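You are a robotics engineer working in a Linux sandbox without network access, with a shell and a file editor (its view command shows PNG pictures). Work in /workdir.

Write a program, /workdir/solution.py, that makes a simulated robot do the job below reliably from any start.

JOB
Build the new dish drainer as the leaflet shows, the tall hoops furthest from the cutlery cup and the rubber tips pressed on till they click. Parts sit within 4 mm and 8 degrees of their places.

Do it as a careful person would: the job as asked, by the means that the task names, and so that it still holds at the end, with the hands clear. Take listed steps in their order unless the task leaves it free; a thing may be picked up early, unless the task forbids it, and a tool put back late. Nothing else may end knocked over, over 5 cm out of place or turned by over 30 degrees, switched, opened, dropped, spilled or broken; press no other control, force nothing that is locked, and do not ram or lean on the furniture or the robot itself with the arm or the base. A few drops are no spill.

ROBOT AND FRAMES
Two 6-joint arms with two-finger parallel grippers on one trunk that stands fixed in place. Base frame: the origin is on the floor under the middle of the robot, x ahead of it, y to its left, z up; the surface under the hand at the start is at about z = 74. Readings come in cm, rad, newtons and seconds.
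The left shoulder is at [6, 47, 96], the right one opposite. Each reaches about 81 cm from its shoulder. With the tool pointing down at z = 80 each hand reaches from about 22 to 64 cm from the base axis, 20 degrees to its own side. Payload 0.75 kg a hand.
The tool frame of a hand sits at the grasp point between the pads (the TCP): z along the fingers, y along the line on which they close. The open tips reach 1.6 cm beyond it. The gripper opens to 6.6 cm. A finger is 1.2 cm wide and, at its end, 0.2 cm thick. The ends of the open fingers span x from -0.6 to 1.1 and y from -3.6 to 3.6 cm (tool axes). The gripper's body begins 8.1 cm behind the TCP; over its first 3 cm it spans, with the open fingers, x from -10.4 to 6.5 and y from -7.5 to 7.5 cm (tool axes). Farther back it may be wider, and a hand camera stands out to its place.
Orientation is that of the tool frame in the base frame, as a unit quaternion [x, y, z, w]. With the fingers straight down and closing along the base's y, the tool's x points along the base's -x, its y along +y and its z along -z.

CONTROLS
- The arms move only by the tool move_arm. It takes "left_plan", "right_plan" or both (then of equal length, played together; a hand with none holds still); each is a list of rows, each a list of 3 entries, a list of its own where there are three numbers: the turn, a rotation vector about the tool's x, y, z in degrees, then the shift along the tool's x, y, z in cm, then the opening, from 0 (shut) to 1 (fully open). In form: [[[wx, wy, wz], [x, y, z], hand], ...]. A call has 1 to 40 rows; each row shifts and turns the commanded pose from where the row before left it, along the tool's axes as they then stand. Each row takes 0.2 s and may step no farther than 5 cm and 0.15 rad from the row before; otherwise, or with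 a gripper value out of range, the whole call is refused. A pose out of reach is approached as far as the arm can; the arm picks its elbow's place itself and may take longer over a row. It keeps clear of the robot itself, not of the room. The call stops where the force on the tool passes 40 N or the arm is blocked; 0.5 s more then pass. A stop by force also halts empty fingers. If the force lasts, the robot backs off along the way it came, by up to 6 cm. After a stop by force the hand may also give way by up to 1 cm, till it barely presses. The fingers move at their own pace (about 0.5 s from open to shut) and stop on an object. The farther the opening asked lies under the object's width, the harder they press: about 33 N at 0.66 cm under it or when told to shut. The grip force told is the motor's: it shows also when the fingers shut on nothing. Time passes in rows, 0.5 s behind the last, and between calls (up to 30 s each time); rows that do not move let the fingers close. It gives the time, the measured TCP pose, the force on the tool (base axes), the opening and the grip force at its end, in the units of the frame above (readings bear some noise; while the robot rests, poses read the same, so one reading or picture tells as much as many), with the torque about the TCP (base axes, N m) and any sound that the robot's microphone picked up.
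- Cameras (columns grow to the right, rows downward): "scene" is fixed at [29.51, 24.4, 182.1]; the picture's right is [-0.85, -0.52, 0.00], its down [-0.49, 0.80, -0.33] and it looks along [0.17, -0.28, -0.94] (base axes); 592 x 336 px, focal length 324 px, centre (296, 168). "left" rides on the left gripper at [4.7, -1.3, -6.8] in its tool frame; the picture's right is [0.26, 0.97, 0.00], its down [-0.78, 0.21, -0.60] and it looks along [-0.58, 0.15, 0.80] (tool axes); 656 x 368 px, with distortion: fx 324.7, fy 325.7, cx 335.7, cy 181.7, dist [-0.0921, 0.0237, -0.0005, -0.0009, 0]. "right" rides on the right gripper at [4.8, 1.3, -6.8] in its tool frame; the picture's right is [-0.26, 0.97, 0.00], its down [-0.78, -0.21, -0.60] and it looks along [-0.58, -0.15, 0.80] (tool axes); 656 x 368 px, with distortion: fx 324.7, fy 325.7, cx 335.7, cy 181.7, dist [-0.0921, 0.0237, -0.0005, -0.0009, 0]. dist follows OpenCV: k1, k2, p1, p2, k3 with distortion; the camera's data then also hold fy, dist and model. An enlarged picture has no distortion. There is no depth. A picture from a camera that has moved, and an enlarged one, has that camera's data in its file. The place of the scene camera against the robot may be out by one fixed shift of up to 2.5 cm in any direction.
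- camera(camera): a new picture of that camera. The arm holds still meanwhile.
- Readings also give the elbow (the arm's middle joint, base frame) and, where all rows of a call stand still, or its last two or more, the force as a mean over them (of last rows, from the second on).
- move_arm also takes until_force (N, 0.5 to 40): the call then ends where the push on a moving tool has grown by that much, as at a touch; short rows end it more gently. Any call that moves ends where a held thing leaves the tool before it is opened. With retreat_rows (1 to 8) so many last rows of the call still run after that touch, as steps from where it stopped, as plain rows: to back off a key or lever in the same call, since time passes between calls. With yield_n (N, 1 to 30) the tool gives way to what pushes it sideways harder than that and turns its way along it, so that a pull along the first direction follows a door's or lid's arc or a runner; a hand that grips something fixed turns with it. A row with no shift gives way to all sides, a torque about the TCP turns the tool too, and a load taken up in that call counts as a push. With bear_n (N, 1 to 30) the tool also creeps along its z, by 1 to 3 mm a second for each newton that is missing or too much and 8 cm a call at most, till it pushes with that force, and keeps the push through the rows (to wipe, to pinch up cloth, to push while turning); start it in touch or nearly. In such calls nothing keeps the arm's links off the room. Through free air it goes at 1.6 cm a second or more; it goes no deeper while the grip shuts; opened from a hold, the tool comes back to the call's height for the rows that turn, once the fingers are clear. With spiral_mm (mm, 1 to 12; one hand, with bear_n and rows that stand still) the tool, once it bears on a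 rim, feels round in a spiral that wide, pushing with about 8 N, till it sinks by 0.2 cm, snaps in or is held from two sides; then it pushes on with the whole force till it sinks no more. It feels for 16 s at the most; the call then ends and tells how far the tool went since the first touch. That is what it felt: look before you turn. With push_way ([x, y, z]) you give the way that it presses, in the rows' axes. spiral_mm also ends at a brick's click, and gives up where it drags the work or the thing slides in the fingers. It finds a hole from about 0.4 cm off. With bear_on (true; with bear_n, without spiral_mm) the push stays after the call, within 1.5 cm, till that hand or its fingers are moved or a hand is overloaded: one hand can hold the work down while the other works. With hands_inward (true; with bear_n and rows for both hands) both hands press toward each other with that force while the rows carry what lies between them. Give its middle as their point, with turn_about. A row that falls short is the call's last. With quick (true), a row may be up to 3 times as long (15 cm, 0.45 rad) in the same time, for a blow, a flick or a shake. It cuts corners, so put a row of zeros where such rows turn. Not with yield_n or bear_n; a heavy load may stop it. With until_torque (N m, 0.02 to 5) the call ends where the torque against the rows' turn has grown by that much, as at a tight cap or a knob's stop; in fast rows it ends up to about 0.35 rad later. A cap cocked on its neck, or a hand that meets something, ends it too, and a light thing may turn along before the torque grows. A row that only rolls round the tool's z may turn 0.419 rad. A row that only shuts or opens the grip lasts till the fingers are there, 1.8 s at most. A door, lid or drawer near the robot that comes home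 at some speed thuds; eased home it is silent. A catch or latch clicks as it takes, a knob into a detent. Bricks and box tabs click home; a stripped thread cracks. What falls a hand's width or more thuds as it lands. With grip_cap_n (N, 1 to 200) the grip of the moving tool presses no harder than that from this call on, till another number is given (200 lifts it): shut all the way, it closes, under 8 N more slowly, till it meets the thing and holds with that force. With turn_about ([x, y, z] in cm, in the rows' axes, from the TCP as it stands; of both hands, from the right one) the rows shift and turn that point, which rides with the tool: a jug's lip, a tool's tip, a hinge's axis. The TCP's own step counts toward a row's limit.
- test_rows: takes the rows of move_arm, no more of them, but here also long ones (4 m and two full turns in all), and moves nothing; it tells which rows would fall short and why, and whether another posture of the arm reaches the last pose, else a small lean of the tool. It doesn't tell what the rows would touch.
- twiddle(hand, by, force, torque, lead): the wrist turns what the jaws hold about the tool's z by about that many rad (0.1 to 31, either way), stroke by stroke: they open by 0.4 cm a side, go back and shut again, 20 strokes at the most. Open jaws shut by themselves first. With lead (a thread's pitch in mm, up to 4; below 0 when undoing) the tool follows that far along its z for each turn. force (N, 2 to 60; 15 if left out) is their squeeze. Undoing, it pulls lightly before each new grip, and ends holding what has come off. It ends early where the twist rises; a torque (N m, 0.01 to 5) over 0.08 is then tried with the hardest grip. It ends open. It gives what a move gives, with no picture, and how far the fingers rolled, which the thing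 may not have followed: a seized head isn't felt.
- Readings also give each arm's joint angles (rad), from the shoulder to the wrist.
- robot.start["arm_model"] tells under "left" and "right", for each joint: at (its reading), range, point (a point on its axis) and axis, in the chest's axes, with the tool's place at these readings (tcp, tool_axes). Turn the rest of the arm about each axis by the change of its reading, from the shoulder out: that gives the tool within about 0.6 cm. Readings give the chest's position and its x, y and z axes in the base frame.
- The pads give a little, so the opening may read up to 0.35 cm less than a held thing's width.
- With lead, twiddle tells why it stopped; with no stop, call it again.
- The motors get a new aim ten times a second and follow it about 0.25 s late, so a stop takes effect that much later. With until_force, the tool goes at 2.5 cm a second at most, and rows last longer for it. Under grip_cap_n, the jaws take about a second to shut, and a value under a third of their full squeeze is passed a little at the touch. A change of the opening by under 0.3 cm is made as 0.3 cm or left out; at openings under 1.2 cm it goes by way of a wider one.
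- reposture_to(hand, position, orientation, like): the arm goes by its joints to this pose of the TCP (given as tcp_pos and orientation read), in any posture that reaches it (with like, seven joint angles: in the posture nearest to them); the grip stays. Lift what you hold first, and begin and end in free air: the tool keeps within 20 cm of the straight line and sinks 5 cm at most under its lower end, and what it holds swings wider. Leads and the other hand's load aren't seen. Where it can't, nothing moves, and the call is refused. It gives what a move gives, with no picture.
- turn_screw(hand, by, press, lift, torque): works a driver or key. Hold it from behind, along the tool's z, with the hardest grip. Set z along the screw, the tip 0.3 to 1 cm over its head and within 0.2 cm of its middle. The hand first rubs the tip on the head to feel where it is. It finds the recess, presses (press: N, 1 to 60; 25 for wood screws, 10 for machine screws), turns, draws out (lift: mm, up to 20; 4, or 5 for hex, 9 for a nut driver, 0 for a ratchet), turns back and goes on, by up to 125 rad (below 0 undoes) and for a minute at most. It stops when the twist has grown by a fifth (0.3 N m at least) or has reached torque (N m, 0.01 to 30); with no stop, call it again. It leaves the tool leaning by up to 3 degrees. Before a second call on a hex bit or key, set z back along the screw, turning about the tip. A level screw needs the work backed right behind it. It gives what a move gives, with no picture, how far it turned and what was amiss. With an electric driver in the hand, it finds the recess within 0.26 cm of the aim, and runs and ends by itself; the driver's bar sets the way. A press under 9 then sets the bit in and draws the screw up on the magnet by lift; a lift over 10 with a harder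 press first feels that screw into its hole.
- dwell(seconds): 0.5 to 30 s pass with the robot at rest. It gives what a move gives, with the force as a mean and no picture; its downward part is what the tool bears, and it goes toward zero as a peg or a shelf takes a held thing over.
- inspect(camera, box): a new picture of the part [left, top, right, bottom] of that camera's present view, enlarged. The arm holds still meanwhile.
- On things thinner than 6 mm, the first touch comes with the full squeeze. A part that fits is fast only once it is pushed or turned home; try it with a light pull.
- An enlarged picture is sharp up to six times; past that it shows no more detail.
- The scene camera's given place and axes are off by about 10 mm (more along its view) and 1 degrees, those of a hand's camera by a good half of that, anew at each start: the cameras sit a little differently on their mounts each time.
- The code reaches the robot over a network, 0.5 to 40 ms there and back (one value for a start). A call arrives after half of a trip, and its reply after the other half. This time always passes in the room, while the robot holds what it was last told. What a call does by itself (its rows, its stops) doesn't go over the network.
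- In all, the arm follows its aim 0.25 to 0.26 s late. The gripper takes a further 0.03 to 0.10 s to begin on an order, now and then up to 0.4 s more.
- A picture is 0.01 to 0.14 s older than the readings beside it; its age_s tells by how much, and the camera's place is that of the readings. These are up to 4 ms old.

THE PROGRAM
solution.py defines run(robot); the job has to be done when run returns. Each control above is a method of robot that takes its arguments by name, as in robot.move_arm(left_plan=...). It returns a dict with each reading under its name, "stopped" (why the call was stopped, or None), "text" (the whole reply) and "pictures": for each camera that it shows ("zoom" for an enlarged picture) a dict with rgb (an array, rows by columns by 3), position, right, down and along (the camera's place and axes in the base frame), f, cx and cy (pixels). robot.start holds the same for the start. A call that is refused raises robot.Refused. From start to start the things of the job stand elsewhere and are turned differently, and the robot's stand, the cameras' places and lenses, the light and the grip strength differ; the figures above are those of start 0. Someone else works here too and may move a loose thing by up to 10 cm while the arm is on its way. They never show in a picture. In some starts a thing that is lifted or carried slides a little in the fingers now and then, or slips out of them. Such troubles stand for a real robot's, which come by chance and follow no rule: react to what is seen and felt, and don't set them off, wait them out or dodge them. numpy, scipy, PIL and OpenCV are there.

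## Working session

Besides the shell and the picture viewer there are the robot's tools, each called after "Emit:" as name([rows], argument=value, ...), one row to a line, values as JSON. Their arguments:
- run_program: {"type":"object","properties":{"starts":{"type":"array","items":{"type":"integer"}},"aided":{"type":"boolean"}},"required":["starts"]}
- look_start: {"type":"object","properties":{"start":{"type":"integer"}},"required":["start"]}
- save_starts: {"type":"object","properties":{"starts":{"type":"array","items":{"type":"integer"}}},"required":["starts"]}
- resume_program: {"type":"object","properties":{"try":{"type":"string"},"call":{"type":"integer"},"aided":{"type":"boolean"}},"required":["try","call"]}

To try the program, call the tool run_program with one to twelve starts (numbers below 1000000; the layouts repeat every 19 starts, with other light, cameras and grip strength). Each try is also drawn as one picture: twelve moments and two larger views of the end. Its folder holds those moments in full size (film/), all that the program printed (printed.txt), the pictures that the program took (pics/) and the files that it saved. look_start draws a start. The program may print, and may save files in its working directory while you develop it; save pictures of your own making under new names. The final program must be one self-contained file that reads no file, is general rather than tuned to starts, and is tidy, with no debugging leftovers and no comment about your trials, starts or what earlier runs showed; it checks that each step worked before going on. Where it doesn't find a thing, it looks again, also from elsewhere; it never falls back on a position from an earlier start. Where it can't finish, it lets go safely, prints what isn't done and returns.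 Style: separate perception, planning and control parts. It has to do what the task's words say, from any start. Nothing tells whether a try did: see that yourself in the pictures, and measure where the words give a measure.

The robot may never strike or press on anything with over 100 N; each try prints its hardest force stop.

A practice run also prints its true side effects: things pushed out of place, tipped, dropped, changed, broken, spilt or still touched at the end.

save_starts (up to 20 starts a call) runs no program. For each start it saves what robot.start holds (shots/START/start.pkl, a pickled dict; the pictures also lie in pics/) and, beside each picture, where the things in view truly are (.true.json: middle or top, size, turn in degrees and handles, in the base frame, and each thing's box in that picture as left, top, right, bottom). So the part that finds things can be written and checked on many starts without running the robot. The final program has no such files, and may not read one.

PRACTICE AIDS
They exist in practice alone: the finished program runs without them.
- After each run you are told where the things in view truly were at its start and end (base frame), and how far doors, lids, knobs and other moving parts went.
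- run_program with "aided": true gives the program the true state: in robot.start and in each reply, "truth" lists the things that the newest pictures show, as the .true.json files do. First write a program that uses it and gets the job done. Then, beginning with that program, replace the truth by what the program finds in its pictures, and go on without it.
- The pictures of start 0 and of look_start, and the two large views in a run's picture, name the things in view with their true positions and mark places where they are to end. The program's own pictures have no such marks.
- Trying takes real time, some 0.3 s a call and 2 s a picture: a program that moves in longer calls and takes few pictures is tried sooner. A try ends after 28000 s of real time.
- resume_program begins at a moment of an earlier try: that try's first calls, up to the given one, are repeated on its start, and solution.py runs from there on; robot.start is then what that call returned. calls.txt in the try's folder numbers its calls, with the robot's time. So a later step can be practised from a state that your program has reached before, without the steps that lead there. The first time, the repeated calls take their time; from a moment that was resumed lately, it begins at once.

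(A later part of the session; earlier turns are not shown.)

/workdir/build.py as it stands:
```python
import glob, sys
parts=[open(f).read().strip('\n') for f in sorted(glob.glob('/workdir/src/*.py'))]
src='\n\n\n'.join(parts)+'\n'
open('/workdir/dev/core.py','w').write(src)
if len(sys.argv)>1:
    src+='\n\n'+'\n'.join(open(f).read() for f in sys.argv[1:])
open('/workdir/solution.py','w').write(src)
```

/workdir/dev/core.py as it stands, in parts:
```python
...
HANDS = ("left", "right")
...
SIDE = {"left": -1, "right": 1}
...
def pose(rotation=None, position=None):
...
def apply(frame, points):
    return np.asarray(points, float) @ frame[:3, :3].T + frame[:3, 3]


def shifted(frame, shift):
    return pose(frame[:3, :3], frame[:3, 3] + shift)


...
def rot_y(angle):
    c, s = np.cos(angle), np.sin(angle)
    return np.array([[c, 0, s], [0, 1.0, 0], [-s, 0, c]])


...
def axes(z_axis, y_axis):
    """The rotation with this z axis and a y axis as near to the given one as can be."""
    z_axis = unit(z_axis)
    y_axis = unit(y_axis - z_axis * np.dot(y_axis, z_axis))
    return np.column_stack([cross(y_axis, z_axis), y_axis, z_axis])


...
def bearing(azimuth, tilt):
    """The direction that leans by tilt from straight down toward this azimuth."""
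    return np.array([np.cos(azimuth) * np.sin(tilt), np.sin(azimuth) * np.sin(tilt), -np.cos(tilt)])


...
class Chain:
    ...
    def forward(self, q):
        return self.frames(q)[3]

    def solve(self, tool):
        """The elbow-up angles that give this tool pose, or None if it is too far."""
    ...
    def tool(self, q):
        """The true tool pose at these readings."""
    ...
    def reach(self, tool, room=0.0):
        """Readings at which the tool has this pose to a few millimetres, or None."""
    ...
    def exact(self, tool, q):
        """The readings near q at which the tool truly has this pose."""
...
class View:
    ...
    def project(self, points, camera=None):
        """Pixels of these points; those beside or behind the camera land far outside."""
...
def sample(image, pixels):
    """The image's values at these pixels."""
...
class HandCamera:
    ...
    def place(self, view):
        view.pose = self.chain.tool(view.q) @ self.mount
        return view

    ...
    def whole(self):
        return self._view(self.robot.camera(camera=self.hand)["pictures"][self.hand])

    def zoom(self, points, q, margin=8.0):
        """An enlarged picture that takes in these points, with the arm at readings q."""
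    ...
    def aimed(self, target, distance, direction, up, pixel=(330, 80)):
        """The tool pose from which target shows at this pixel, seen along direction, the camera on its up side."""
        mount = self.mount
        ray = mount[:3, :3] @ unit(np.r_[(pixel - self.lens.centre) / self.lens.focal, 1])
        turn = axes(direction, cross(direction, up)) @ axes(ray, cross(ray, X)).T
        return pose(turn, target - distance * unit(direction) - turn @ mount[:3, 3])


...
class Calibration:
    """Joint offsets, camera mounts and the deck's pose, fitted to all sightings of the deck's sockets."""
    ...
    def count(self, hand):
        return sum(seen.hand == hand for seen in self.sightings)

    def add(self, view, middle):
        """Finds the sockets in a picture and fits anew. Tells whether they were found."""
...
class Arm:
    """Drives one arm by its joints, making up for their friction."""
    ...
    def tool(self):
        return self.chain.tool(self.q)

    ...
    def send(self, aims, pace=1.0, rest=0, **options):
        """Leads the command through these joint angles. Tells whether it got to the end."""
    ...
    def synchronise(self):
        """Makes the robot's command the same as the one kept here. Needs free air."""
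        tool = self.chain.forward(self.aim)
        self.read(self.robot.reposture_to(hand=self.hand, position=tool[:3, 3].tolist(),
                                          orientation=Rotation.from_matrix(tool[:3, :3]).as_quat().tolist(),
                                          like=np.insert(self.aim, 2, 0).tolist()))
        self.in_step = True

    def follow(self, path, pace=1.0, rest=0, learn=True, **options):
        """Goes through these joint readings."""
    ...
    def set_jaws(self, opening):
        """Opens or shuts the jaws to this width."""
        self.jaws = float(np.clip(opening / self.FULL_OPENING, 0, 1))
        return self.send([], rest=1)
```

```bash
cd /workdir
cat > /tmp/run1.py <<'E'
import sys,pickle,time
np.set_printoptions(precision=1,suppress=True,linewidth=200,sign=' ')
def run(robot):
    sys.stdout=open('log.txt','w')
    A=Arm(robot,'left'); A.synchronise()
    D=axes(-Z,Y)
    q=A.chain.solve(pose(rot_y(-.6)@D,[50,0,92]))
    def p(tag): print(tag,(A.q-q)*1000,(A.tool[:3,3]-A.chain.forward(q)[:3,3])*10,A.reply['clock'],round(time.time()-t0,1))
    def go(a): A.aim=a; A.synchronise()
    t0=time.time()
    go(q); p('go')
    for k in list(range(2,42,4))+list(range(36,-30,-4)):
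        go(q+k*1e-3); q0=q; q=q+k*1e-3; p('%3d'%k); q=q0
    for s in (1,-1,1,-1):
        go(q+s*.06); go(q); p('from%d'%s); A.send([],rest=1); p('  rest')
    for s in (.1,.3,.6):
        go(q-np.array([s,s,0,0,0,0])); p('big%g'%s); go(q); p('back')
E
python build.py /tmp/run1.py
```

```text
(no output)
```

Emit:
run_program(starts=[5])

```text
start 5: the program ran to its end; ended at 38 s after 47 calls; force stops 0; side effects: none; picture: runs/011_start5/film.png
truly, at the start (base frame, cm): drainer deck middle [40.9, -3.0, 75.5], turned -91.0 degrees; tall plate hoop middle [50.0, 40.0, 79.3], turned -90.0 degrees; tall plate hoop middle [34.7, 31.3, 79.3], turned -90.0 degrees; tall plate hoop middle [50.1, 31.4, 79.3], turned -90.0 degrees; tall plate hoop middle [34.6, 39.9, 79.3], turned -90.0 degrees; low saucer hoop middle [50.0, 35.7, 77.6], turned -90.0 degrees; low saucer hoop middle [34.7, 27.0, 77.6], turned -90.0 degrees; low saucer hoop middle [50.1, 27.1, 77.6], turned -90.0 degrees; low saucer hoop middle [34.6, 35.6, 77.6], turned -90.0 degrees; beech drainer handle middle [50.1, 22.8, 77.4], turned -90.0 degrees; beech drainer handle middle [34.7, 22.7, 77.4], turned -90.0 degrees; beech glass post middle [52.2, -28.9, 80.4], turned -93.0 degrees; beech glass post middle [51.9, -34.4, 80.4], turned -93.0 degrees; beech glass post middle [51.7, -39.9, 80.4], turned -93.0 degrees; black cutlery cup middle [39.8, -30.3, 78.4], turned -93.0 degrees; teal cutlery divider middle [44.7, -42.6, 79.3], turned -93.0 degrees
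truly, at the end (base frame, cm): drainer deck middle [40.9, -3.0, 75.5], turned -91.0 degrees; tall plate hoop middle [50.0, 40.0, 79.3], turned -90.0 degrees; tall plate hoop middle [34.7, 31.3, 79.3], turned -90.0 degrees; tall plate hoop middle [50.1, 31.4, 79.3], turned -90.0 degrees; tall plate hoop middle [34.6, 39.9, 79.3], turned -90.0 degrees; low saucer hoop middle [50.0, 35.7, 77.6], turned -90.0 degrees; low saucer hoop middle [34.7, 27.0, 77.6], turned -90.0 degrees; low saucer hoop middle [50.1, 27.1, 77.6], turned -90.0 degrees; low saucer hoop middle [34.6, 35.6, 77.6], turned -90.0 degrees; beech drainer handle middle [50.1, 22.8, 77.4], turned -90.0 degrees; beech drainer handle middle [34.7, 22.7, 77.4], turned -90.0 degrees; beech glass post middle [52.2, -28.9, 80.4], turned -93.0 degrees; beech glass post middle [51.9, -34.4, 80.4], turned -93.0 degrees; beech glass post middle [51.7, -39.9, 80.4], turned -93.0 degrees; black cutlery cup middle [39.8, -30.3, 78.4], turned -93.0 degrees; teal cutlery divider middle [44.7, -42.6, 79.3], turned -93.0 degrees
```

```bash
cd /workdir; cat runs/011_start5/log.txt
```

```text
go [-6.   7.9 21.  15.   4.9 -6.8] [ -2.1   5.6 -14.2] 2.2 0.5
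  2 [-7.1 10.9 10.1  9.3 -3.5 -3.8] [  1.    3.6 -11.2] 2.9 0.7
  6 [-5.6  8.   6.4  5.3 -0.9 -3.1] [ 1.1  3.1 -7.8] 3.6 0.9
 10 [-4.2  8.3 13.3  1.1 -3.7  3.9] [ 0.4  3.5 -9.9] 4.4 1.2
 14 [-4.8  7.5 12.3 -1.2 -5.1 -0.3] [ 1.2  3.6 -8.7] 5.1 1.4
 18 [-5.8 15.   6.5  3.8  6.4 -4.7] [  0.4   5.2 -12.3] 5.9 1.8
 22 [-5.8 13.1  9.7  3.8  2.6 -0.6] [  0.4   5.  -12. ] 6.6 2.0
 26 [-7.6 10.2  9.8  7.2 -3.1 -3.2] [  1.3   4.3 -10.3] 7.3 2.3
 30 [-5.9 12.8 11.   4.5 -0.3 -2.7] [  0.4   4.8 -12.1] 8.1 2.5
 34 [-7.1 10.8 11.4  7.   0.2 -1.4] [  0.5   5.2 -11.2] 8.8 2.8
 38 [-6.   7.3  9.9  3.2 -3.1 -4.9] [ 1.2  3.9 -8.1] 9.5 3.0
 36 [-4.4 15.9  7.8  7.1  7.6 -2.9] [ -1.2   5.1 -13.3] 10.3 3.3
 32 [-0.3 19.9 10.1  5.6  7.3  1.1] [ -3.4   4.1 -16.5] 11.0 3.6
 28 [  3.8  24.3  11.    9.3   3.6   0.2] [ -5.8   1.9 -19.9] 11.8 3.8
 24 [  4.2  28.   14.5   7.8   0.3   1.8] [ -6.    2.  -23.2] 12.5 4.0
 20 [  4.5  32.1  10.5   7.5   6.    1.6] [ -6.2   2.4 -24.6] 13.2 4.3
 16 [  4.4  35.6   6.3   7.5   6.8   0.9] [ -5.8   1.8 -25.5] 14.0 4.5
 12 [  3.8  39.7  10.1  10.    4.2   3.4] [ -6.2   2.2 -29.6] 14.7 4.7
  8 [  4.5  41.2  13.4   9.    2.9   7.6] [ -6.6   2.2 -31.7] 15.4 5.0
  4 [ 3.5 37.9 17.7 11.2 -0.4 -0.7] [ -6.4   2.2 -31.3] 16.2 5.4
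  0 [ 4.2 41.7 12.5 12.8  5.5 -1.9] [ -6.9   1.9 -32.4] 16.9 5.7
 -4 [ 3.3 41.5 16.6 12.8  1.  -1.4] [ -6.4   1.9 -33.6] 17.6 5.9
 -8 [  5.5  42.   18.5   7.4   1.    1.8] [ -6.8   1.5 -34.3] 18.4 6.1
-12 [ 5.8 39.6 12.5  2.7  1.8 -0.4] [ -5.4   0.6 -30.3] 19.1 6.4
-16 [  5.5  43.4  15.8   4.1   2.8   1.8] [ -5.9   1.2 -34.2] 19.9 6.6
-20 [ 5.1 44.9  7.5  8.4  8.2 -3.1] [ -5.7   0.6 -32.9] 20.6 6.8
-24 [ 3.6 46.1  8.  11.1  9.1 -5.6] [ -5.4   1.1 -34.3] 21.3 7.1
-28 [ 6.3 44.1  7.7  8.4  9.3 -3.4] [ -6.1  -0.2 -32.8] 22.1 7.4
from1 [-2.5 37.4 22.6  7.7  1.7  6.4] [ -3.7   6.  -32.6] 23.7 8.2
  rest [-2.6 36.6 22.7  7.6 -1.4  6.5] [ -3.4   5.4 -32. ] 24.4 8.5
from-1 [  2.3  12.   -3.1   2.2   1.7 -11.3] [-1.5 -0.9 -6.8] 26.1 9.2
  rest [ 2.2 13.1  1.4  2.   1.9 -8.7] [-1.9 -0.1 -9.1] 26.8 9.5
from1 [-2.5 40.8 15.2  6.8  5.5  4.6] [ -3.2   5.7 -32.2] 28.4 10.0
  rest [-2.5 38.1 15.8  6.2 -1.3  3. ] [ -2.5   4.5 -30.4] 29.1 10.2
from-1 [ 2.9 15.4 -8.7  1.3  6.5 -8.8] [-1.5 -1.  -7.1] 30.8 10.7
  rest [ 3.  15.1 -3.6  1.   7.  -5.7] [-2.1 -0.2 -8.7] 31.5 10.9
big0.1 [-107.8  -57.7    0.9    6.5    6.5   -5.9] [ 47.3  49.6  35.4] 32.4 11.4
back [ 6.3 13.4  2.   5.1  9.1 -4.1] [ -4.9  -0.8 -10.2] 33.2 11.6
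big0.3 [-311.1 -259.1    0.4    2.5    7.    -4. ] [ 113.   164.5  163.5] 34.3 11.9
back [12.6  9.1  8.6  8.4  1.5 -2.2] [-8.4 -4.4 -9.8] 35.3 12.3
big0.6 [-601.9 -574.     7.5    3.     3.5   -3.6] [ 113.5  359.8  348.6] 36.7 12.7
back [ 7.  11.4 10.9  8.6  1.5 -4.2] [ -6.   -1.5 -12.1] 38.1 13.2
```

```bash
cd /workdir; cat > dev/h.py <<'E'
import sys,pickle,time
from core import *
np.set_printoptions(precision=2,suppress=True,linewidth=200)
DOWN=axes(-Z,Y)
class Rig:
    def __init__(s,robot,state=None):
        s.robot=robot; s.arms={h:Arm(robot,h) for h in HANDS} if state is None else None
        s.cal=Calibration({h:a.camera for h,a in s.arms.items()}); s.items=[]; s.moves=[]
        for a in s.arms.values(): a.synchronise()
    def go(s,h,T,**kw):
        A=s.arms[h]; q=A.chain.reach(T); assert q is not None,(h,T); q=A.chain.exact(T,q); q0=A.q
        A.follow([q],rest=1,**kw); s.moves.append((h,q0,A.aim.copy(),A.q)); return A
    def park(s,h): s.go(h,pose(DOWN,[28,-32*SIDE[h],108]))
    def calibrate(s,c,n=9):
        rng=np.random.default_rng(1)
        for h in HANDS: s.park(h)
        for h in HANDS:
            A=s.arms[h]
            while s.cal.count(h)<n:
                tg=np.array(c)+[rng.uniform(-6,3),rng.uniform(-8,8),1.5]; a=rng.uniform(-np.pi,np.pi)
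                T=A.camera.aimed(tg,rng.uniform(22,34),bearing(rng.uniform(-1.5,1.5)+SIDE[h]*.8,rng.uniform(0,1)),np.array([np.cos(a),np.sin(a),.01]))
                q=A.chain.reach(T,.1)
                if q is None or T[2,3]<91 or T[0,3]>c[0]+5 or apply(T,[-10,0,-8])[2]<93 or q[2]<.6: continue
                s.go(h,T); print('cal',h,s.cal.add(A.camera.whole(),c))
            s.park(h)
        print(s.cal.stays,s.cal.table,[np.degrees(a.chain.error[:6]) for a in s.arms.values()])
    def look(s,h,tg,dist,az,tilt,size,tag,floor=88):
        A=s.arms[h]; best=None
        for a in np.arange(-3.1,3.1,.2):
            T=A.camera.aimed(np.array(tg,float),dist,bearing(az,tilt),np.array([np.cos(a),np.sin(a),.3])); q=A.chain.reach(T,.05)
            if q is None: continue
            low=apply(T,[[0,3.6,1.6],[0,-3.6,1.6],[-10.4,0,-8],[6.5,7.5,-8],[6.5,-7.5,-8],[-10.4,4,-14],[-10.4,-4,-14]])[:,2].min()
            if low>floor and (best is None or low>best[0]): best=(low,T)
        if best is None: print('cannot',tag,az,tilt); return
        s.go(h,best[1]); s.shot(h,tg,size,tag)
    def shot(s,h,tg,size,tag):
        A=s.arms[h]
        v=A.camera.whole() if size is None else A.camera.zoom(np.array(tg)+np.array(list(itertools.product((-1,1),repeat=3)))*np.array(size)/2,A.q)
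        v.gray=None; s.items.append(dict(view=v,tag=tag,q={k:a.q for k,a in s.arms.items()},opening={k:a.opening for k,a in s.arms.items()})); return v
    def save(s):
        for it in s.items: s.arms[it['view'].hand].camera.place(it['view'])
        pickle.dump(dict(items=s.items,chains={h:a.chain for h,a in s.arms.items()},mounts={h:a.camera.mount for h,a in s.arms.items()},deck=s.cal.deck,moves=s.moves),open('data.pkl','wb'))
E
cat > /tmp/run1.py <<'E'
import sys; sys.path.insert(0,'/workdir/dev')
from h import *
def run(robot):
    sys.stdout=open('log.txt','w',buffering=1)
    R=Rig(robot); R.calibrate([41,-3,75.5]); D=R.cal.deck
    r=np.radians
    for az,tilt in((-60,10),(-90,45),(0,50),(-45,60)):
        R.look('left',[34.7,22.7,77.4],24,r(az),r(tilt),[12,2,6],'handle')
    for az,tilt in((-90,60),(-60,65),(-120,55)):
        R.look('left',[34.6,39.9,79.3],24,r(az),r(tilt),[10,1,10],'tall',85)
    R.look('left',[42,31,76],32,r(-20),r(10),None,'tray')
    R.park('left')
    for az,tilt in((90,60),(70,65),(110,55)):
        R.look('right',[34.7,22.7,77.4],26,r(az),r(tilt),[12,2,6],'handle',82)
    for az,tilt in((60,5),(90,35),(0,35),(45,50)):
        R.look('right',apply(D,[11,-5,2]),24,r(az),r(tilt),[13,8,2],'cupframe',84)
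        R.look('right',apply(D,[11,6,2]),24,r(az),r(tilt),[9,8,2],'dishframe',84)
    R.look('right',apply(D,[4,8,2]),18,r(45),r(10),[3,3,2],'postsocket',82)
    R.look('right',apply(D,[4,8,2]),18,r(45),r(55),[3,3,2],'postsocket',80)
    R.look('right',apply(D,[5.7,-8.5,2]),18,r(45),r(5),[2,2,2],'socket',82)
    R.look('right',apply(D,[5.7,-8.5,2]),18,r(45),r(55),[2,2,2],'socket',80)
    R.park('right')
    R.look('right',[40,-36,76],32,r(20),r(10),None,'tray2')
    for az,tilt in((20,5),(90,30),(0,30),(45,50)):
        R.look('right',[39.8,-30.3,78.4],26,r(az),r(tilt),[11,6,8],'cup')
        R.look('right',[44.7,-42.6,79.3],26,r(az),r(tilt),[1,5,10],'divider')
        R.look('right',[35,-42,76],24,r(az),r(tilt),[9,9,3],'dish')
        R.look('right',[30,-35,75],24,r(az),r(tilt),[4,14,3],'tips',85)
    for az,tilt in((20,20),(60,60),(0,60)):
        R.look('right',[51.9,-34.4,80.4],26,r(az),r(tilt),[2,3,12],'post')
    R.park('right')
    # the right hand seen by the left
    for name,M in(('a',axes(-Z,Y)),('b',axes(-Z,X))):
        R.go('right',pose(M,[36,-8,92]))
        for op in(6.6,0.6):
            R.arms['right'].set_jaws(op)
            R.look('left',[36,-8,97],34,r(-85),r(85),None,'hand'+name); R.shot('left',[36,-8,95],[8,8,12],'hand'+name)
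        R.arms['right'].set_jaws(6.6)
    R.save()
E
cp /tmp/run1.py solution.py
```

```text
(no output)
```

Emit:
run_program(starts=[5])

```text
start 5: the program ran to its end; ended at 221 s after 151 calls; force stops 0; side effects: none; picture: runs/012_start5/film.png
truly, at the start (base frame, cm): drainer deck middle [40.9, -3.0, 75.5], turned -91.0 degrees; tall plate hoop middle [50.0, 40.0, 79.3], turned -90.0 degrees; tall plate hoop middle [34.7, 31.3, 79.3], turned -90.0 degrees; tall plate hoop middle [50.1, 31.4, 79.3], turned -90.0 degrees; tall plate hoop middle [34.6, 39.9, 79.3], turned -90.0 degrees; low saucer hoop middle [50.0, 35.7, 77.6], turned -90.0 degrees; low saucer hoop middle [34.7, 27.0, 77.6], turned -90.0 degrees; low saucer hoop middle [50.1, 27.1, 77.6], turned -90.0 degrees; low saucer hoop middle [34.6, 35.6, 77.6], turned -90.0 degrees; beech drainer handle middle [50.1, 22.8, 77.4], turned -90.0 degrees; beech drainer handle middle [34.7, 22.7, 77.4], turned -90.0 degrees; beech glass post middle [52.2, -28.9, 80.4], turned -93.0 degrees; beech glass post middle [51.9, -34.4, 80.4], turned -93.0 degrees; beech glass post middle [51.7, -39.9, 80.4], turned -93.0 degrees; black cutlery cup middle [39.8, -30.3, 78.4], turned -93.0 degrees; teal cutlery divider middle [44.7, -42.6, 79.3], turned -93.0 degrees
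truly, at the end (base frame, cm): drainer deck middle [40.9, -3.0, 75.5], turned -91.0 degrees; tall plate hoop middle [50.0, 40.0, 79.3], turned -90.0 degrees; tall plate hoop middle [34.7, 31.3, 79.3], turned -90.0 degrees; tall plate hoop middle [50.1, 31.4, 79.3], turned -90.0 degrees; tall plate hoop middle [34.6, 39.9, 79.3], turned -90.0 degrees; low saucer hoop middle [50.0, 35.7, 77.6], turned -90.0 degrees; low saucer hoop middle [34.7, 27.0, 77.6], turned -90.0 degrees; low saucer hoop middle [50.1, 27.1, 77.6], turned -90.0 degrees; low saucer hoop middle [34.6, 35.6, 77.6], turned -90.0 degrees; beech drainer handle middle [50.1, 22.8, 77.4], turned -90.0 degrees; beech drainer handle middle [34.7, 22.7, 77.4], turned -90.0 degrees; beech glass post middle [52.2, -28.9, 80.4], turned -93.0 degrees; beech glass post middle [51.9, -34.4, 80.4], turned -93.0 degrees; beech glass post middle [51.7, -39.9, 80.4], turned -93.0 degrees; black cutlery cup middle [39.8, -30.3, 78.4], turned -93.0 degrees; teal cutlery divider middle [44.7, -42.6, 79.3], turned -93.0 degrees
```

```bash
cd /workdir; cat runs/012_start5/log.txt | uniq -c; tail -5 runs/012_start5/printed.txt
```

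```text
      9 cal left True
      4 cal right True
      1 cal right False
      2 cal right True
      1 cal right False
      2 cal right True
      1 cal right False
      1 cal right True
      1 [array([41.16, -2.89, -1.59])] 73.98505206385617 [array([ 0.38, -0.07,  0.31, -1.71, -0.36,  1.38]), array([ 1.37,  0.16, -0.06, -3.68, -0.73, -4.07])]
      1 cannot handle 0.0 0.8726646259971648
      1 cannot handle -0.7853981633974483 1.0471975511965976
      1 cannot dish 0.7853981633974483 0.8726646259971648
```

```bash
cd /workdir; cat > dev/vw.py <<'E'
import sys,pickle; sys.path.insert(0,'/workdir/dev')
from core import *
np.set_printoptions(precision=2,suppress=True,linewidth=200)
def load(run):
    d=pickle.load(open(f'/workdir/runs/{run}/data.pkl','rb'))
    for it in d['items']: it['view'].gray=it['view'].rgb.astype(np.float32).mean(2)
    return d
def sheet(ims,n=2,sc=1,out='/workdir/view/t.png',labels=None,gamma=1):
    o=[]
    for k,im in enumerate(ims):
        im=np.ascontiguousarray(im[:,:,::-1]) if im.ndim==3 else cv2.cvtColor(im.astype(np.uint8),cv2.COLOR_GRAY2BGR)
        if gamma!=1: im=(255*(im/255.)**gamma).astype(np.uint8)
        if sc!=1: im=cv2.resize(im,None,fx=sc,fy=sc,interpolation=cv2.INTER_AREA if sc<1 else cv2.INTER_CUBIC)
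        cv2.putText(im,str(labels[k] if labels else k),(3,14),0,.5,(0,255,255),1); o.append(im)
    h=max(i.shape[0] for i in o); w=max(i.shape[1] for i in o)
    o=[cv2.copyMakeBorder(i,0,h-i.shape[0],0,w-i.shape[1],0) for i in o]
    while len(o)%n: o.append(np.zeros_like(o[0]))
    cv2.imwrite(out,np.vstack([np.hstack(o[j:j+n]) for j in range(0,len(o),n)]))
def ortho(v,F,a,b,step=.02,grid=1):
    """resample the x-y plane of frame F; x right, y up; ticks each grid cm"""
    xs,ys=np.meshgrid(np.arange(a[0],a[1],step),np.arange(b[1],b[0],-step))
    im=sample(v.rgb,v.project(apply(F,np.stack([xs,ys,0*xs],-1)))).copy()
    for x in np.arange(np.ceil(a[0]/grid)*grid,a[1],grid):
        c=int(round((x-a[0])/step)); cv2.putText(im,'%g'%x,(c-6,im.shape[0]-4),0,.35,(255,0,0),1)
        for y in np.arange(np.ceil(b[0]/grid)*grid,b[1],grid):
            r=int(round((b[1]-y)/step)); cv2.drawMarker(im,(c,r),(255,0,0),0,3)
    for y in np.arange(np.ceil(b[0]/grid)*grid,b[1],grid): cv2.putText(im,'%g'%y,(1,int((b[1]-y)/step)+3),0,.35,(255,0,0),1)
    return im
def hit(v,px,z=None,plane=None):
    d=v.pose[:3,:3]@np.r_[(np.array(px)-v.centre)/v.focal,1]; o=v.pose[:3,3]
    n,c=(Z,z) if plane is None else plane
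    return o+d*(c-o@n)/(d@n)
E
python - <<'E'
import sys; sys.path.insert(0,'/workdir/dev')
from vw import *
d=load('012_start5'); I=d['items']
print([(k,i['tag']) for k,i in enumerate(I)], I[0]['view'].rgb.shape)
ks=[0,1,2,3,5,6]
sheet([I[k]['view'].rgb for k in ks],2,labels=ks,gamma=.8)
E
```

```text
[(0, 'handle'), (1, 'handle'), (2, 'tall'), (3, 'tall'), (4, 'tall'), (5, 'tray'), (6, 'handle'), (7, 'handle'), (8, 'handle'), (9, 'cupframe'), (10, 'dishframe'), (11, 'cupframe'), (12, 'dishframe'), (13, 'cupframe'), (14, 'dishframe'), (15, 'cupframe'), (16, 'dishframe'), (17, 'postsocket'), (18, 'postsocket'), (19, 'socket'), (20, 'socket'), (21, 'tray2'), (22, 'cup'), (23, 'divider'), (24, 'dish'), (25, 'tips'), (26, 'cup'), (27, 'divider'), (28, 'dish'), (29, 'tips'), (30, 'cup'), (31, 'divider'), (32, 'dish'), (33, 'tips'), (34, 'cup'), (35, 'divider'), (36, 'tips'), (37, 'post'), (38, 'post'), (39, 'post'), (40, 'handa'), (41, 'handa'), (42, 'handa'), (43, 'handa'), (44, 'handb'), (45, 'handb'), (46, 'handb'), (47, 'handb')] (373, 656, 3)
```

View /workdir/view/t.png

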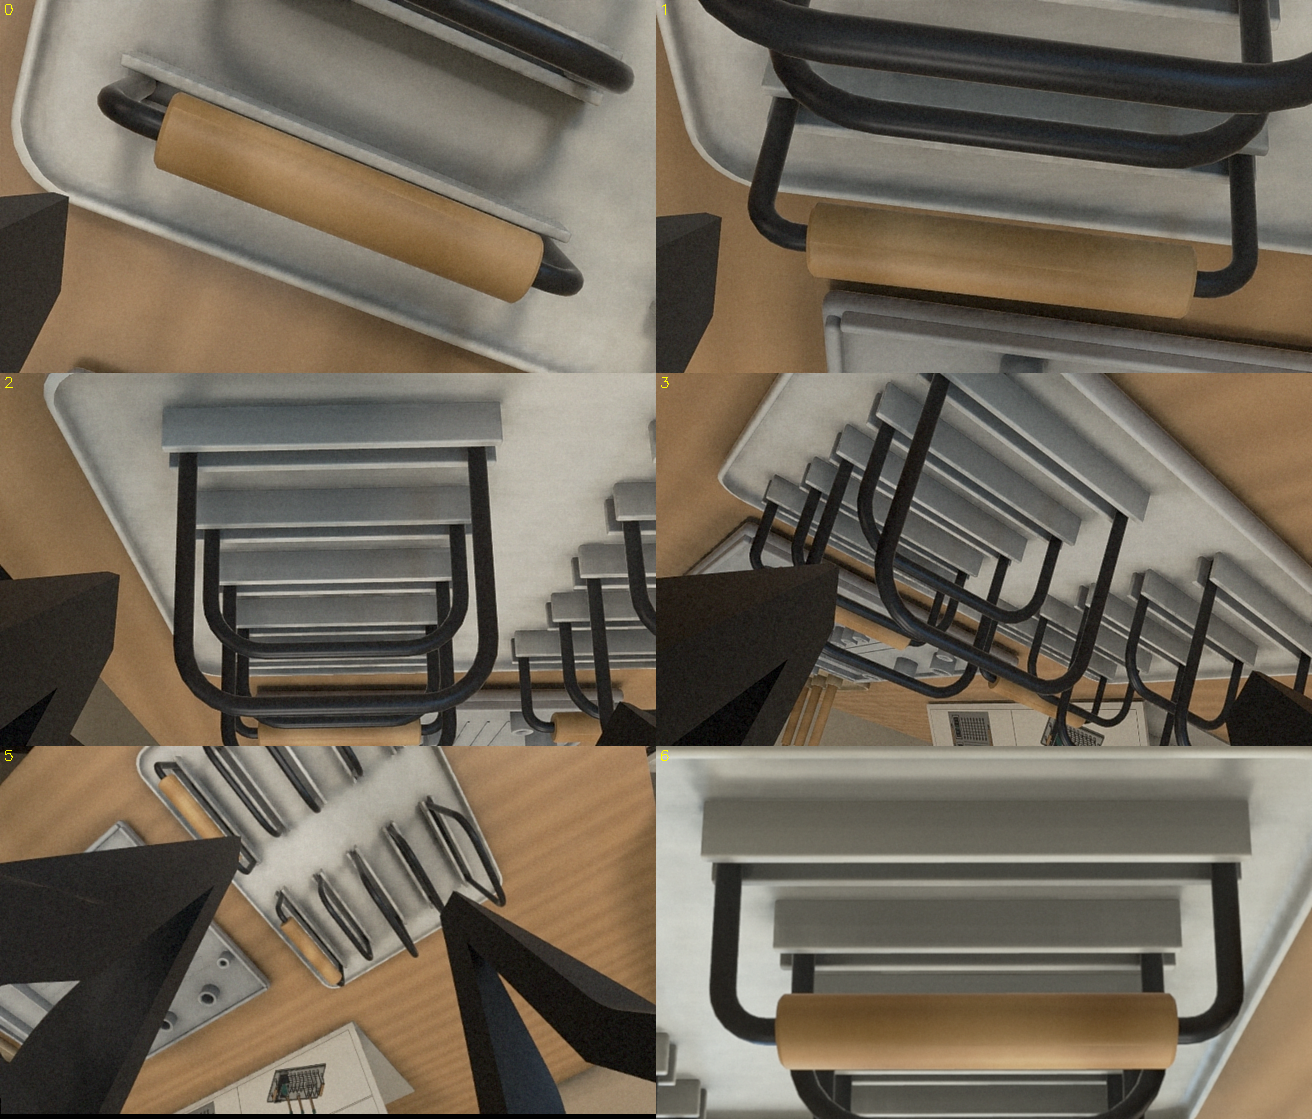

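```bash
cd /workdir; python - <<'E'
import sys; sys.path.insert(0,'/workdir/dev')
from vw import *
d=load('012_start5'); I=d['items']
F=lambda x,y: pose(np.column_stack([X,Z,-Y]),[x,y,74.4])
ims=[ortho(I[6]['view'],F(34.95,22.8),(-7,7),(-1,7),.022),ortho(I[8]['view'],F(34.95,22.8),(-7,7),(-1,7),.022),ortho(I[2]['view'],F(34.85,40),(-7,7),(-1,11),.022),ortho(I[2]['view'],F(34.85,35.7),(-7,7),(-1,11),.022)]
sheet(ims,2,gamma=.8)
E
```

```text
(no output)
```

View /workdir/view/t.png

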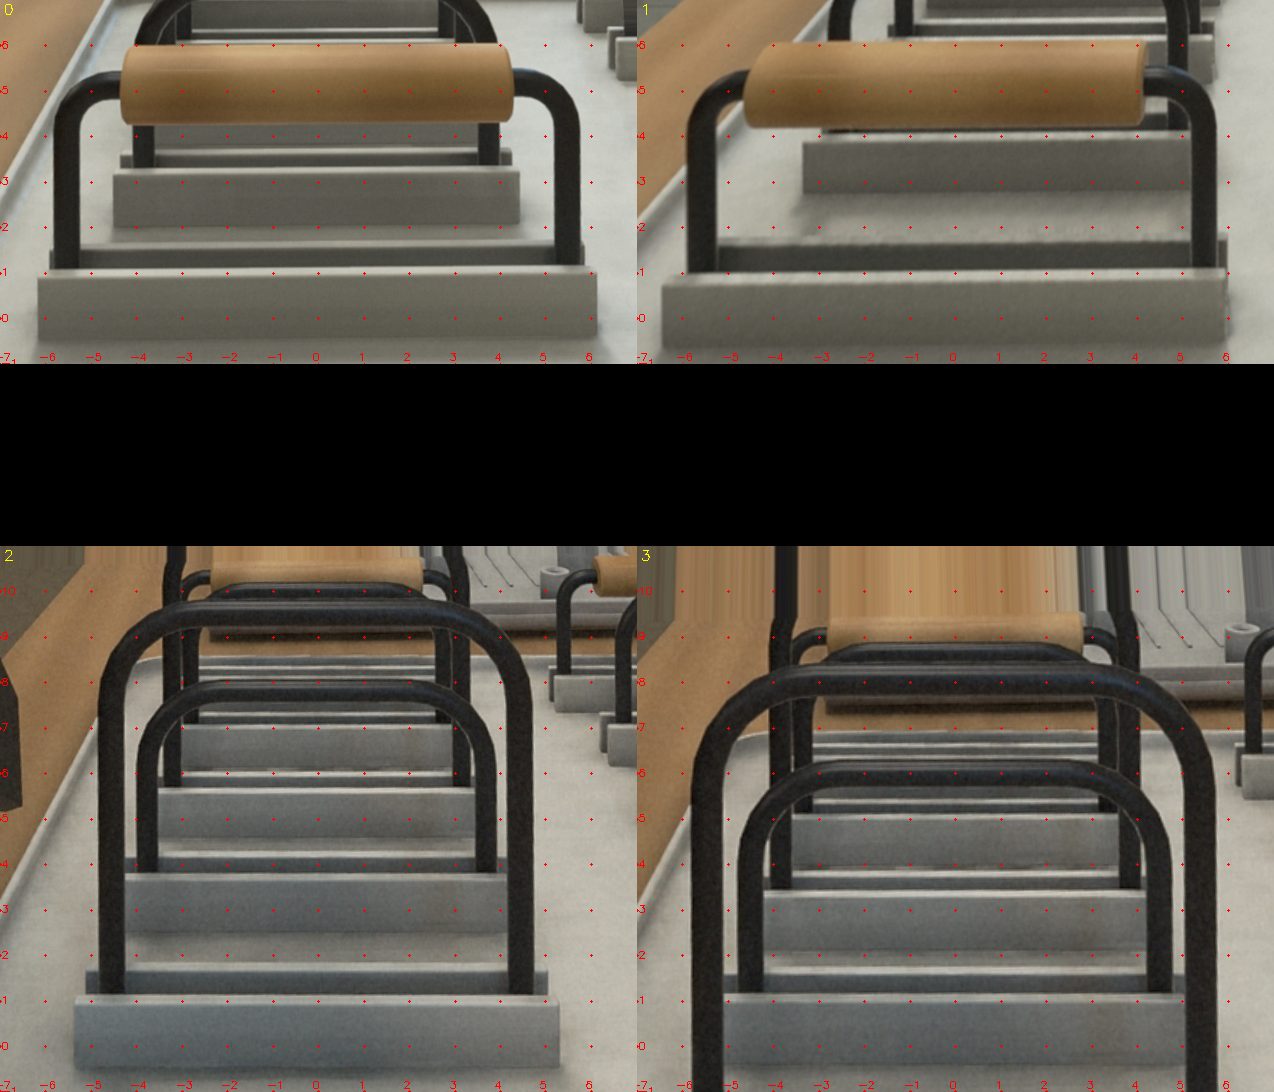

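```bash
cd /workdir; python - <<'E'
import sys; sys.path.insert(0,'/workdir/dev')
from vw import *
d=load('012_start5'); I=d['items']
ks=[15,16,17,18,19,20]
sheet([I[k]['view'].rgb for k in ks],2,labels=ks,gamma=.8)
ks=[22,26,34,23,35,24,28,32]
sheet([I[k]['view'].rgb for k in ks],2,labels=ks,gamma=.55,out='view/u.png')
E
```

```text
(no output)
```

View /workdir/view/t.png

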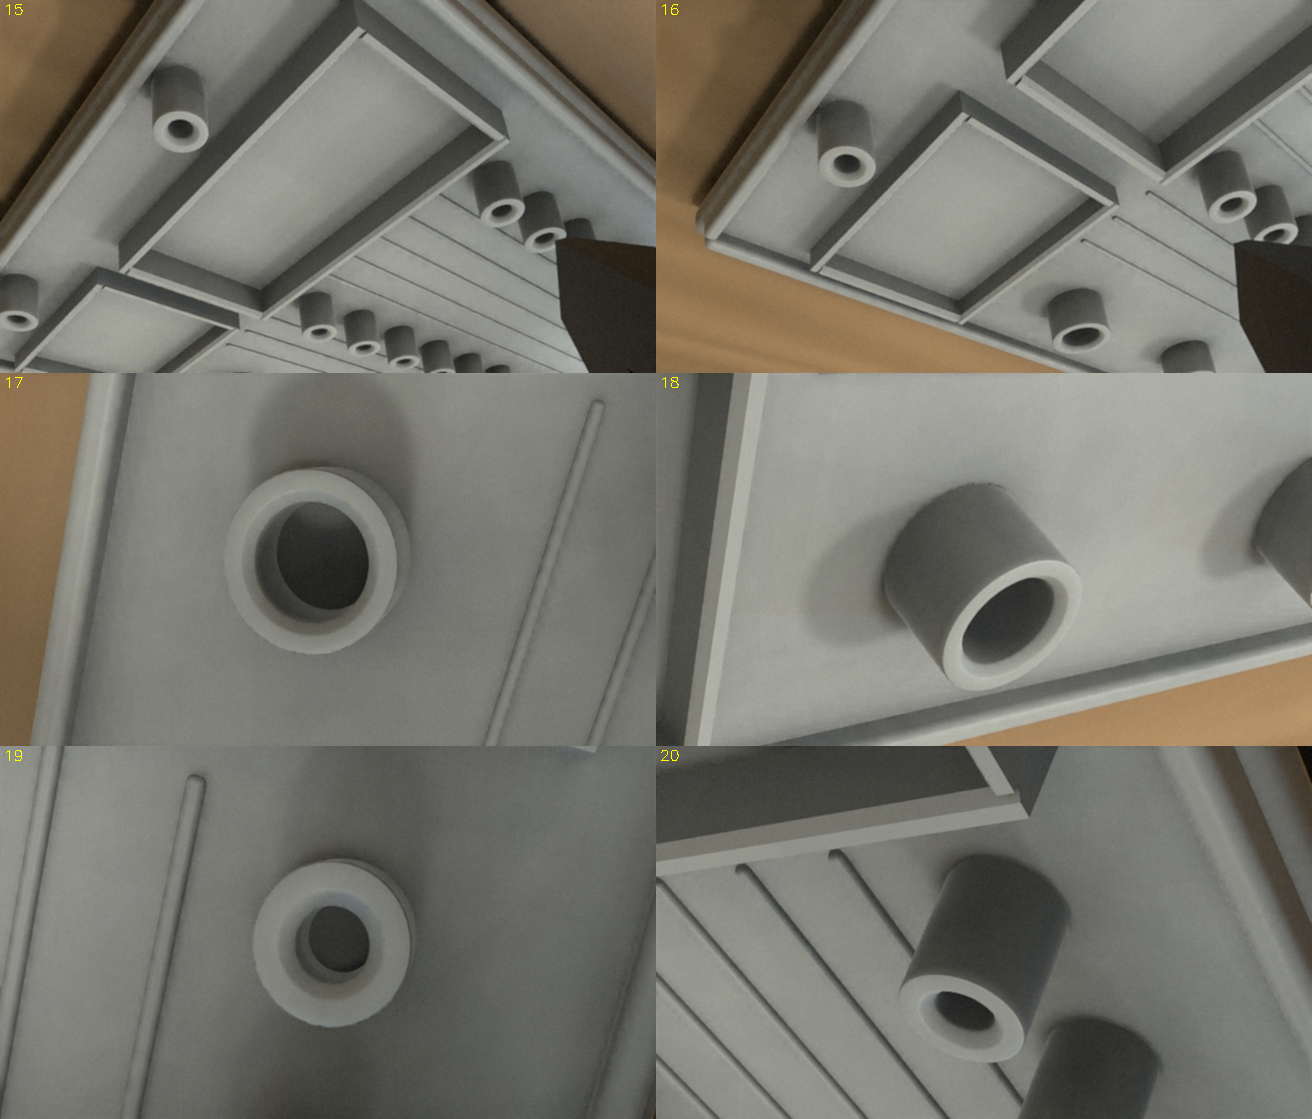

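View /workdir/view/u.png

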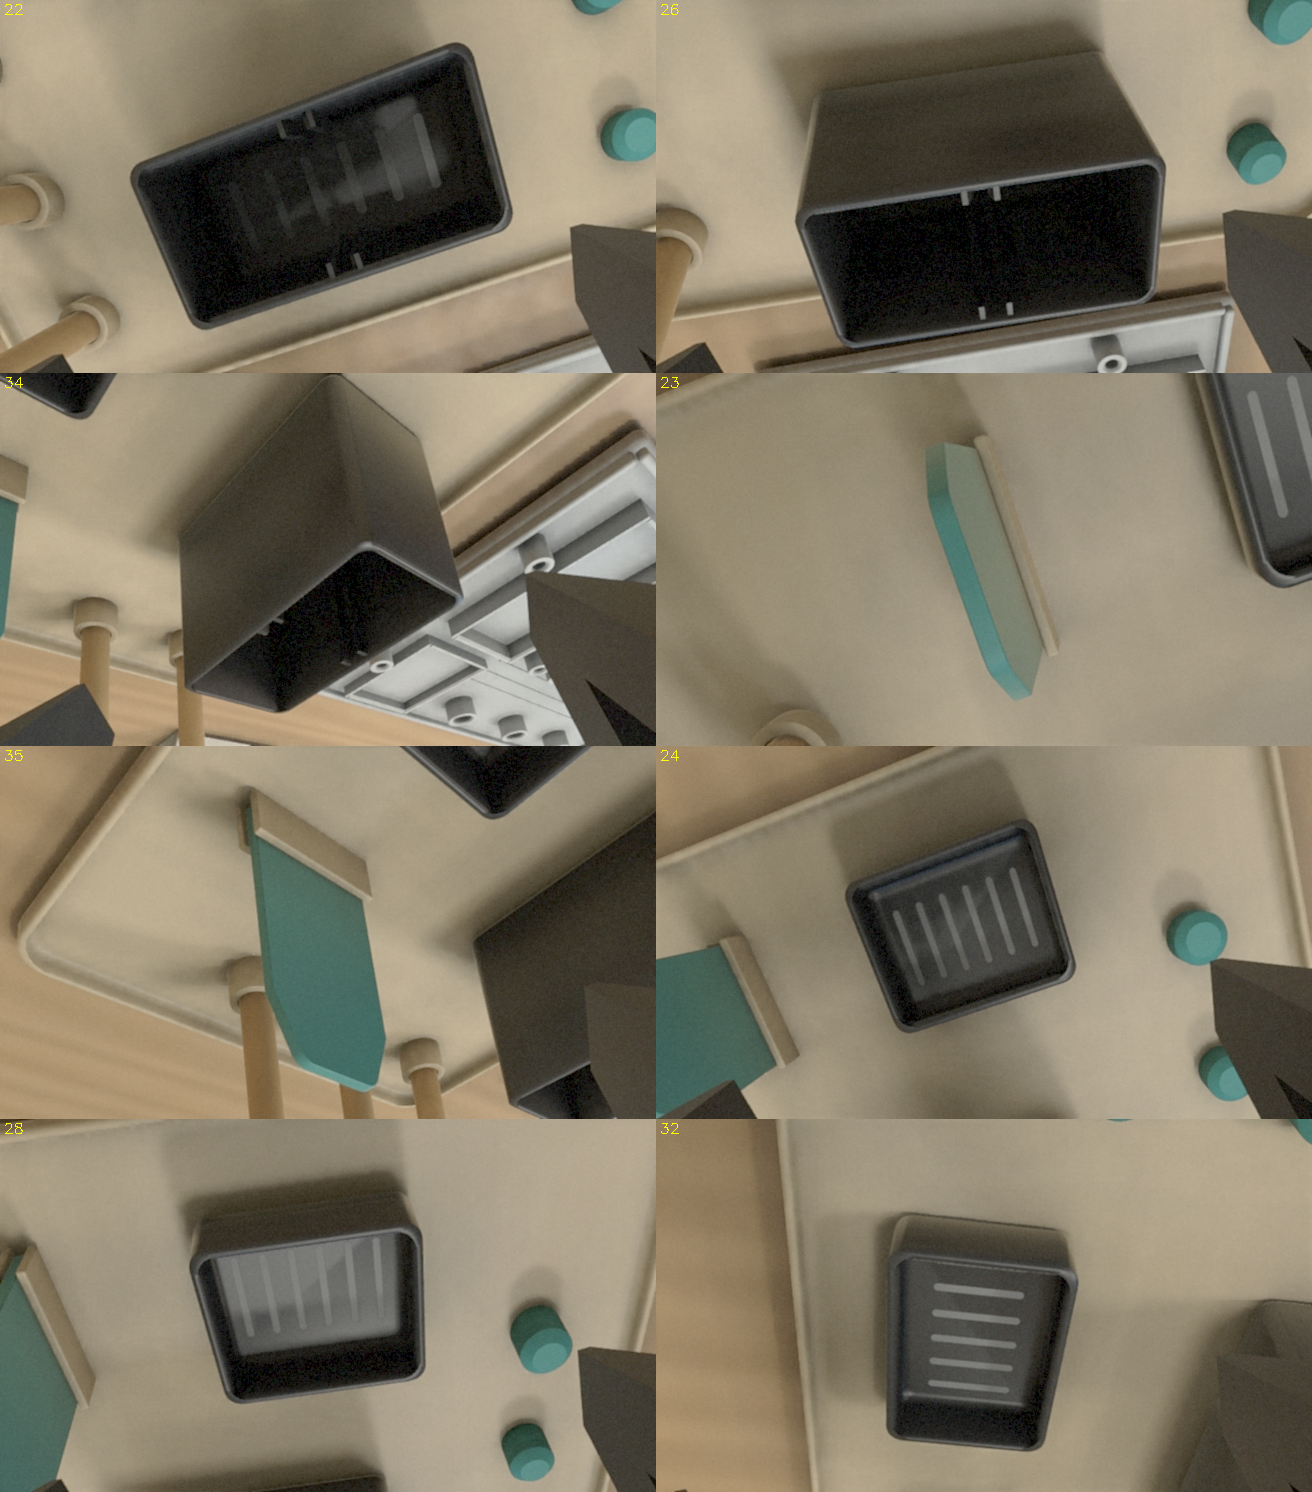

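```bash
cd /workdir; python - <<'E'
import sys; sys.path.insert(0,'/workdir/dev')
from vw import *
d=load('012_start5'); I=d['items']; D=d['deck']
# plane sweep: height of best agreement of the frames' tops
def hp(im): g=np.log(im.astype(np.float32).mean(2)+10); return cv2.GaussianBlur(g,(0,0),1.5)-cv2.GaussianBlur(g,(0,0),8)
def raw(v,F,a,b,step):
    xs,ys=np.meshgrid(np.arange(a[0],a[1],step),np.arange(b[1],b[0],-step)); return sample(v.rgb,v.project(apply(F,np.stack([xs,ys,0*xs],-1))))
for name,ks,a,b in(('cup',[9,11,13,15],(7,15),(-11.5,1.5)),('dish',[10,12,14,16],(7,15),(2,11)),('post',[17,18],(2.7,5.3),(6.9,9.5)),('sock',[19,20],(4.8,6.6),(-9.4,-7.6))):
    sc=[]
    for z in np.arange(.8,3.4,.05):
        ims=[hp(raw(I[k]['view'],shifted(D,[0,0,z]),a,b,.03 if len(ks)>2 else .01)) for k in ks]
        sc.append((np.mean(np.maximum(np.min(ims,0),0)**2),z))
    print(name,[(round(s*1e3,2),round(z,2)) for s,z in sorted(sc)[::-1][:5]])
ks=[37,38,39,36,40,42,44,46]
sheet([I[k]['view'].rgb for k in ks],2,labels=ks,gamma=.6,out='view/u.png')
E
```

```text
cup [(np.float32(2.7), np.float64(2.6)), (np.float32(2.56), np.float64(2.55)), (np.float32(2.33), np.float64(2.65)), (np.float32(2.12), np.float64(2.5)), (np.float32(1.73), np.float64(2.7))]
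dish [(np.float32(2.97), np.float64(2.2)), (np.float32(2.9), np.float64(2.25)), (np.float32(2.53), np.float64(2.15)), (np.float32(2.26), np.float64(2.3)), (np.float32(1.99), np.float64(2.1))]
post [(np.float32(1.03), np.float64(2.95)), (np.float32(1.03), np.float64(3.0)), (np.float32(0.81), np.float64(3.05)), (np.float32(0.68), np.float64(2.9)), (np.float32(0.62), np.float64(3.1))]
sock [(np.float32(1.3), np.float64(3.0)), (np.float32(1.01), np.float64(2.9)), (np.float32(1.01), np.float64(2.95)), (np.float32(0.98), np.float64(3.05)), (np.float32(0.78), np.float64(2.8))]
```

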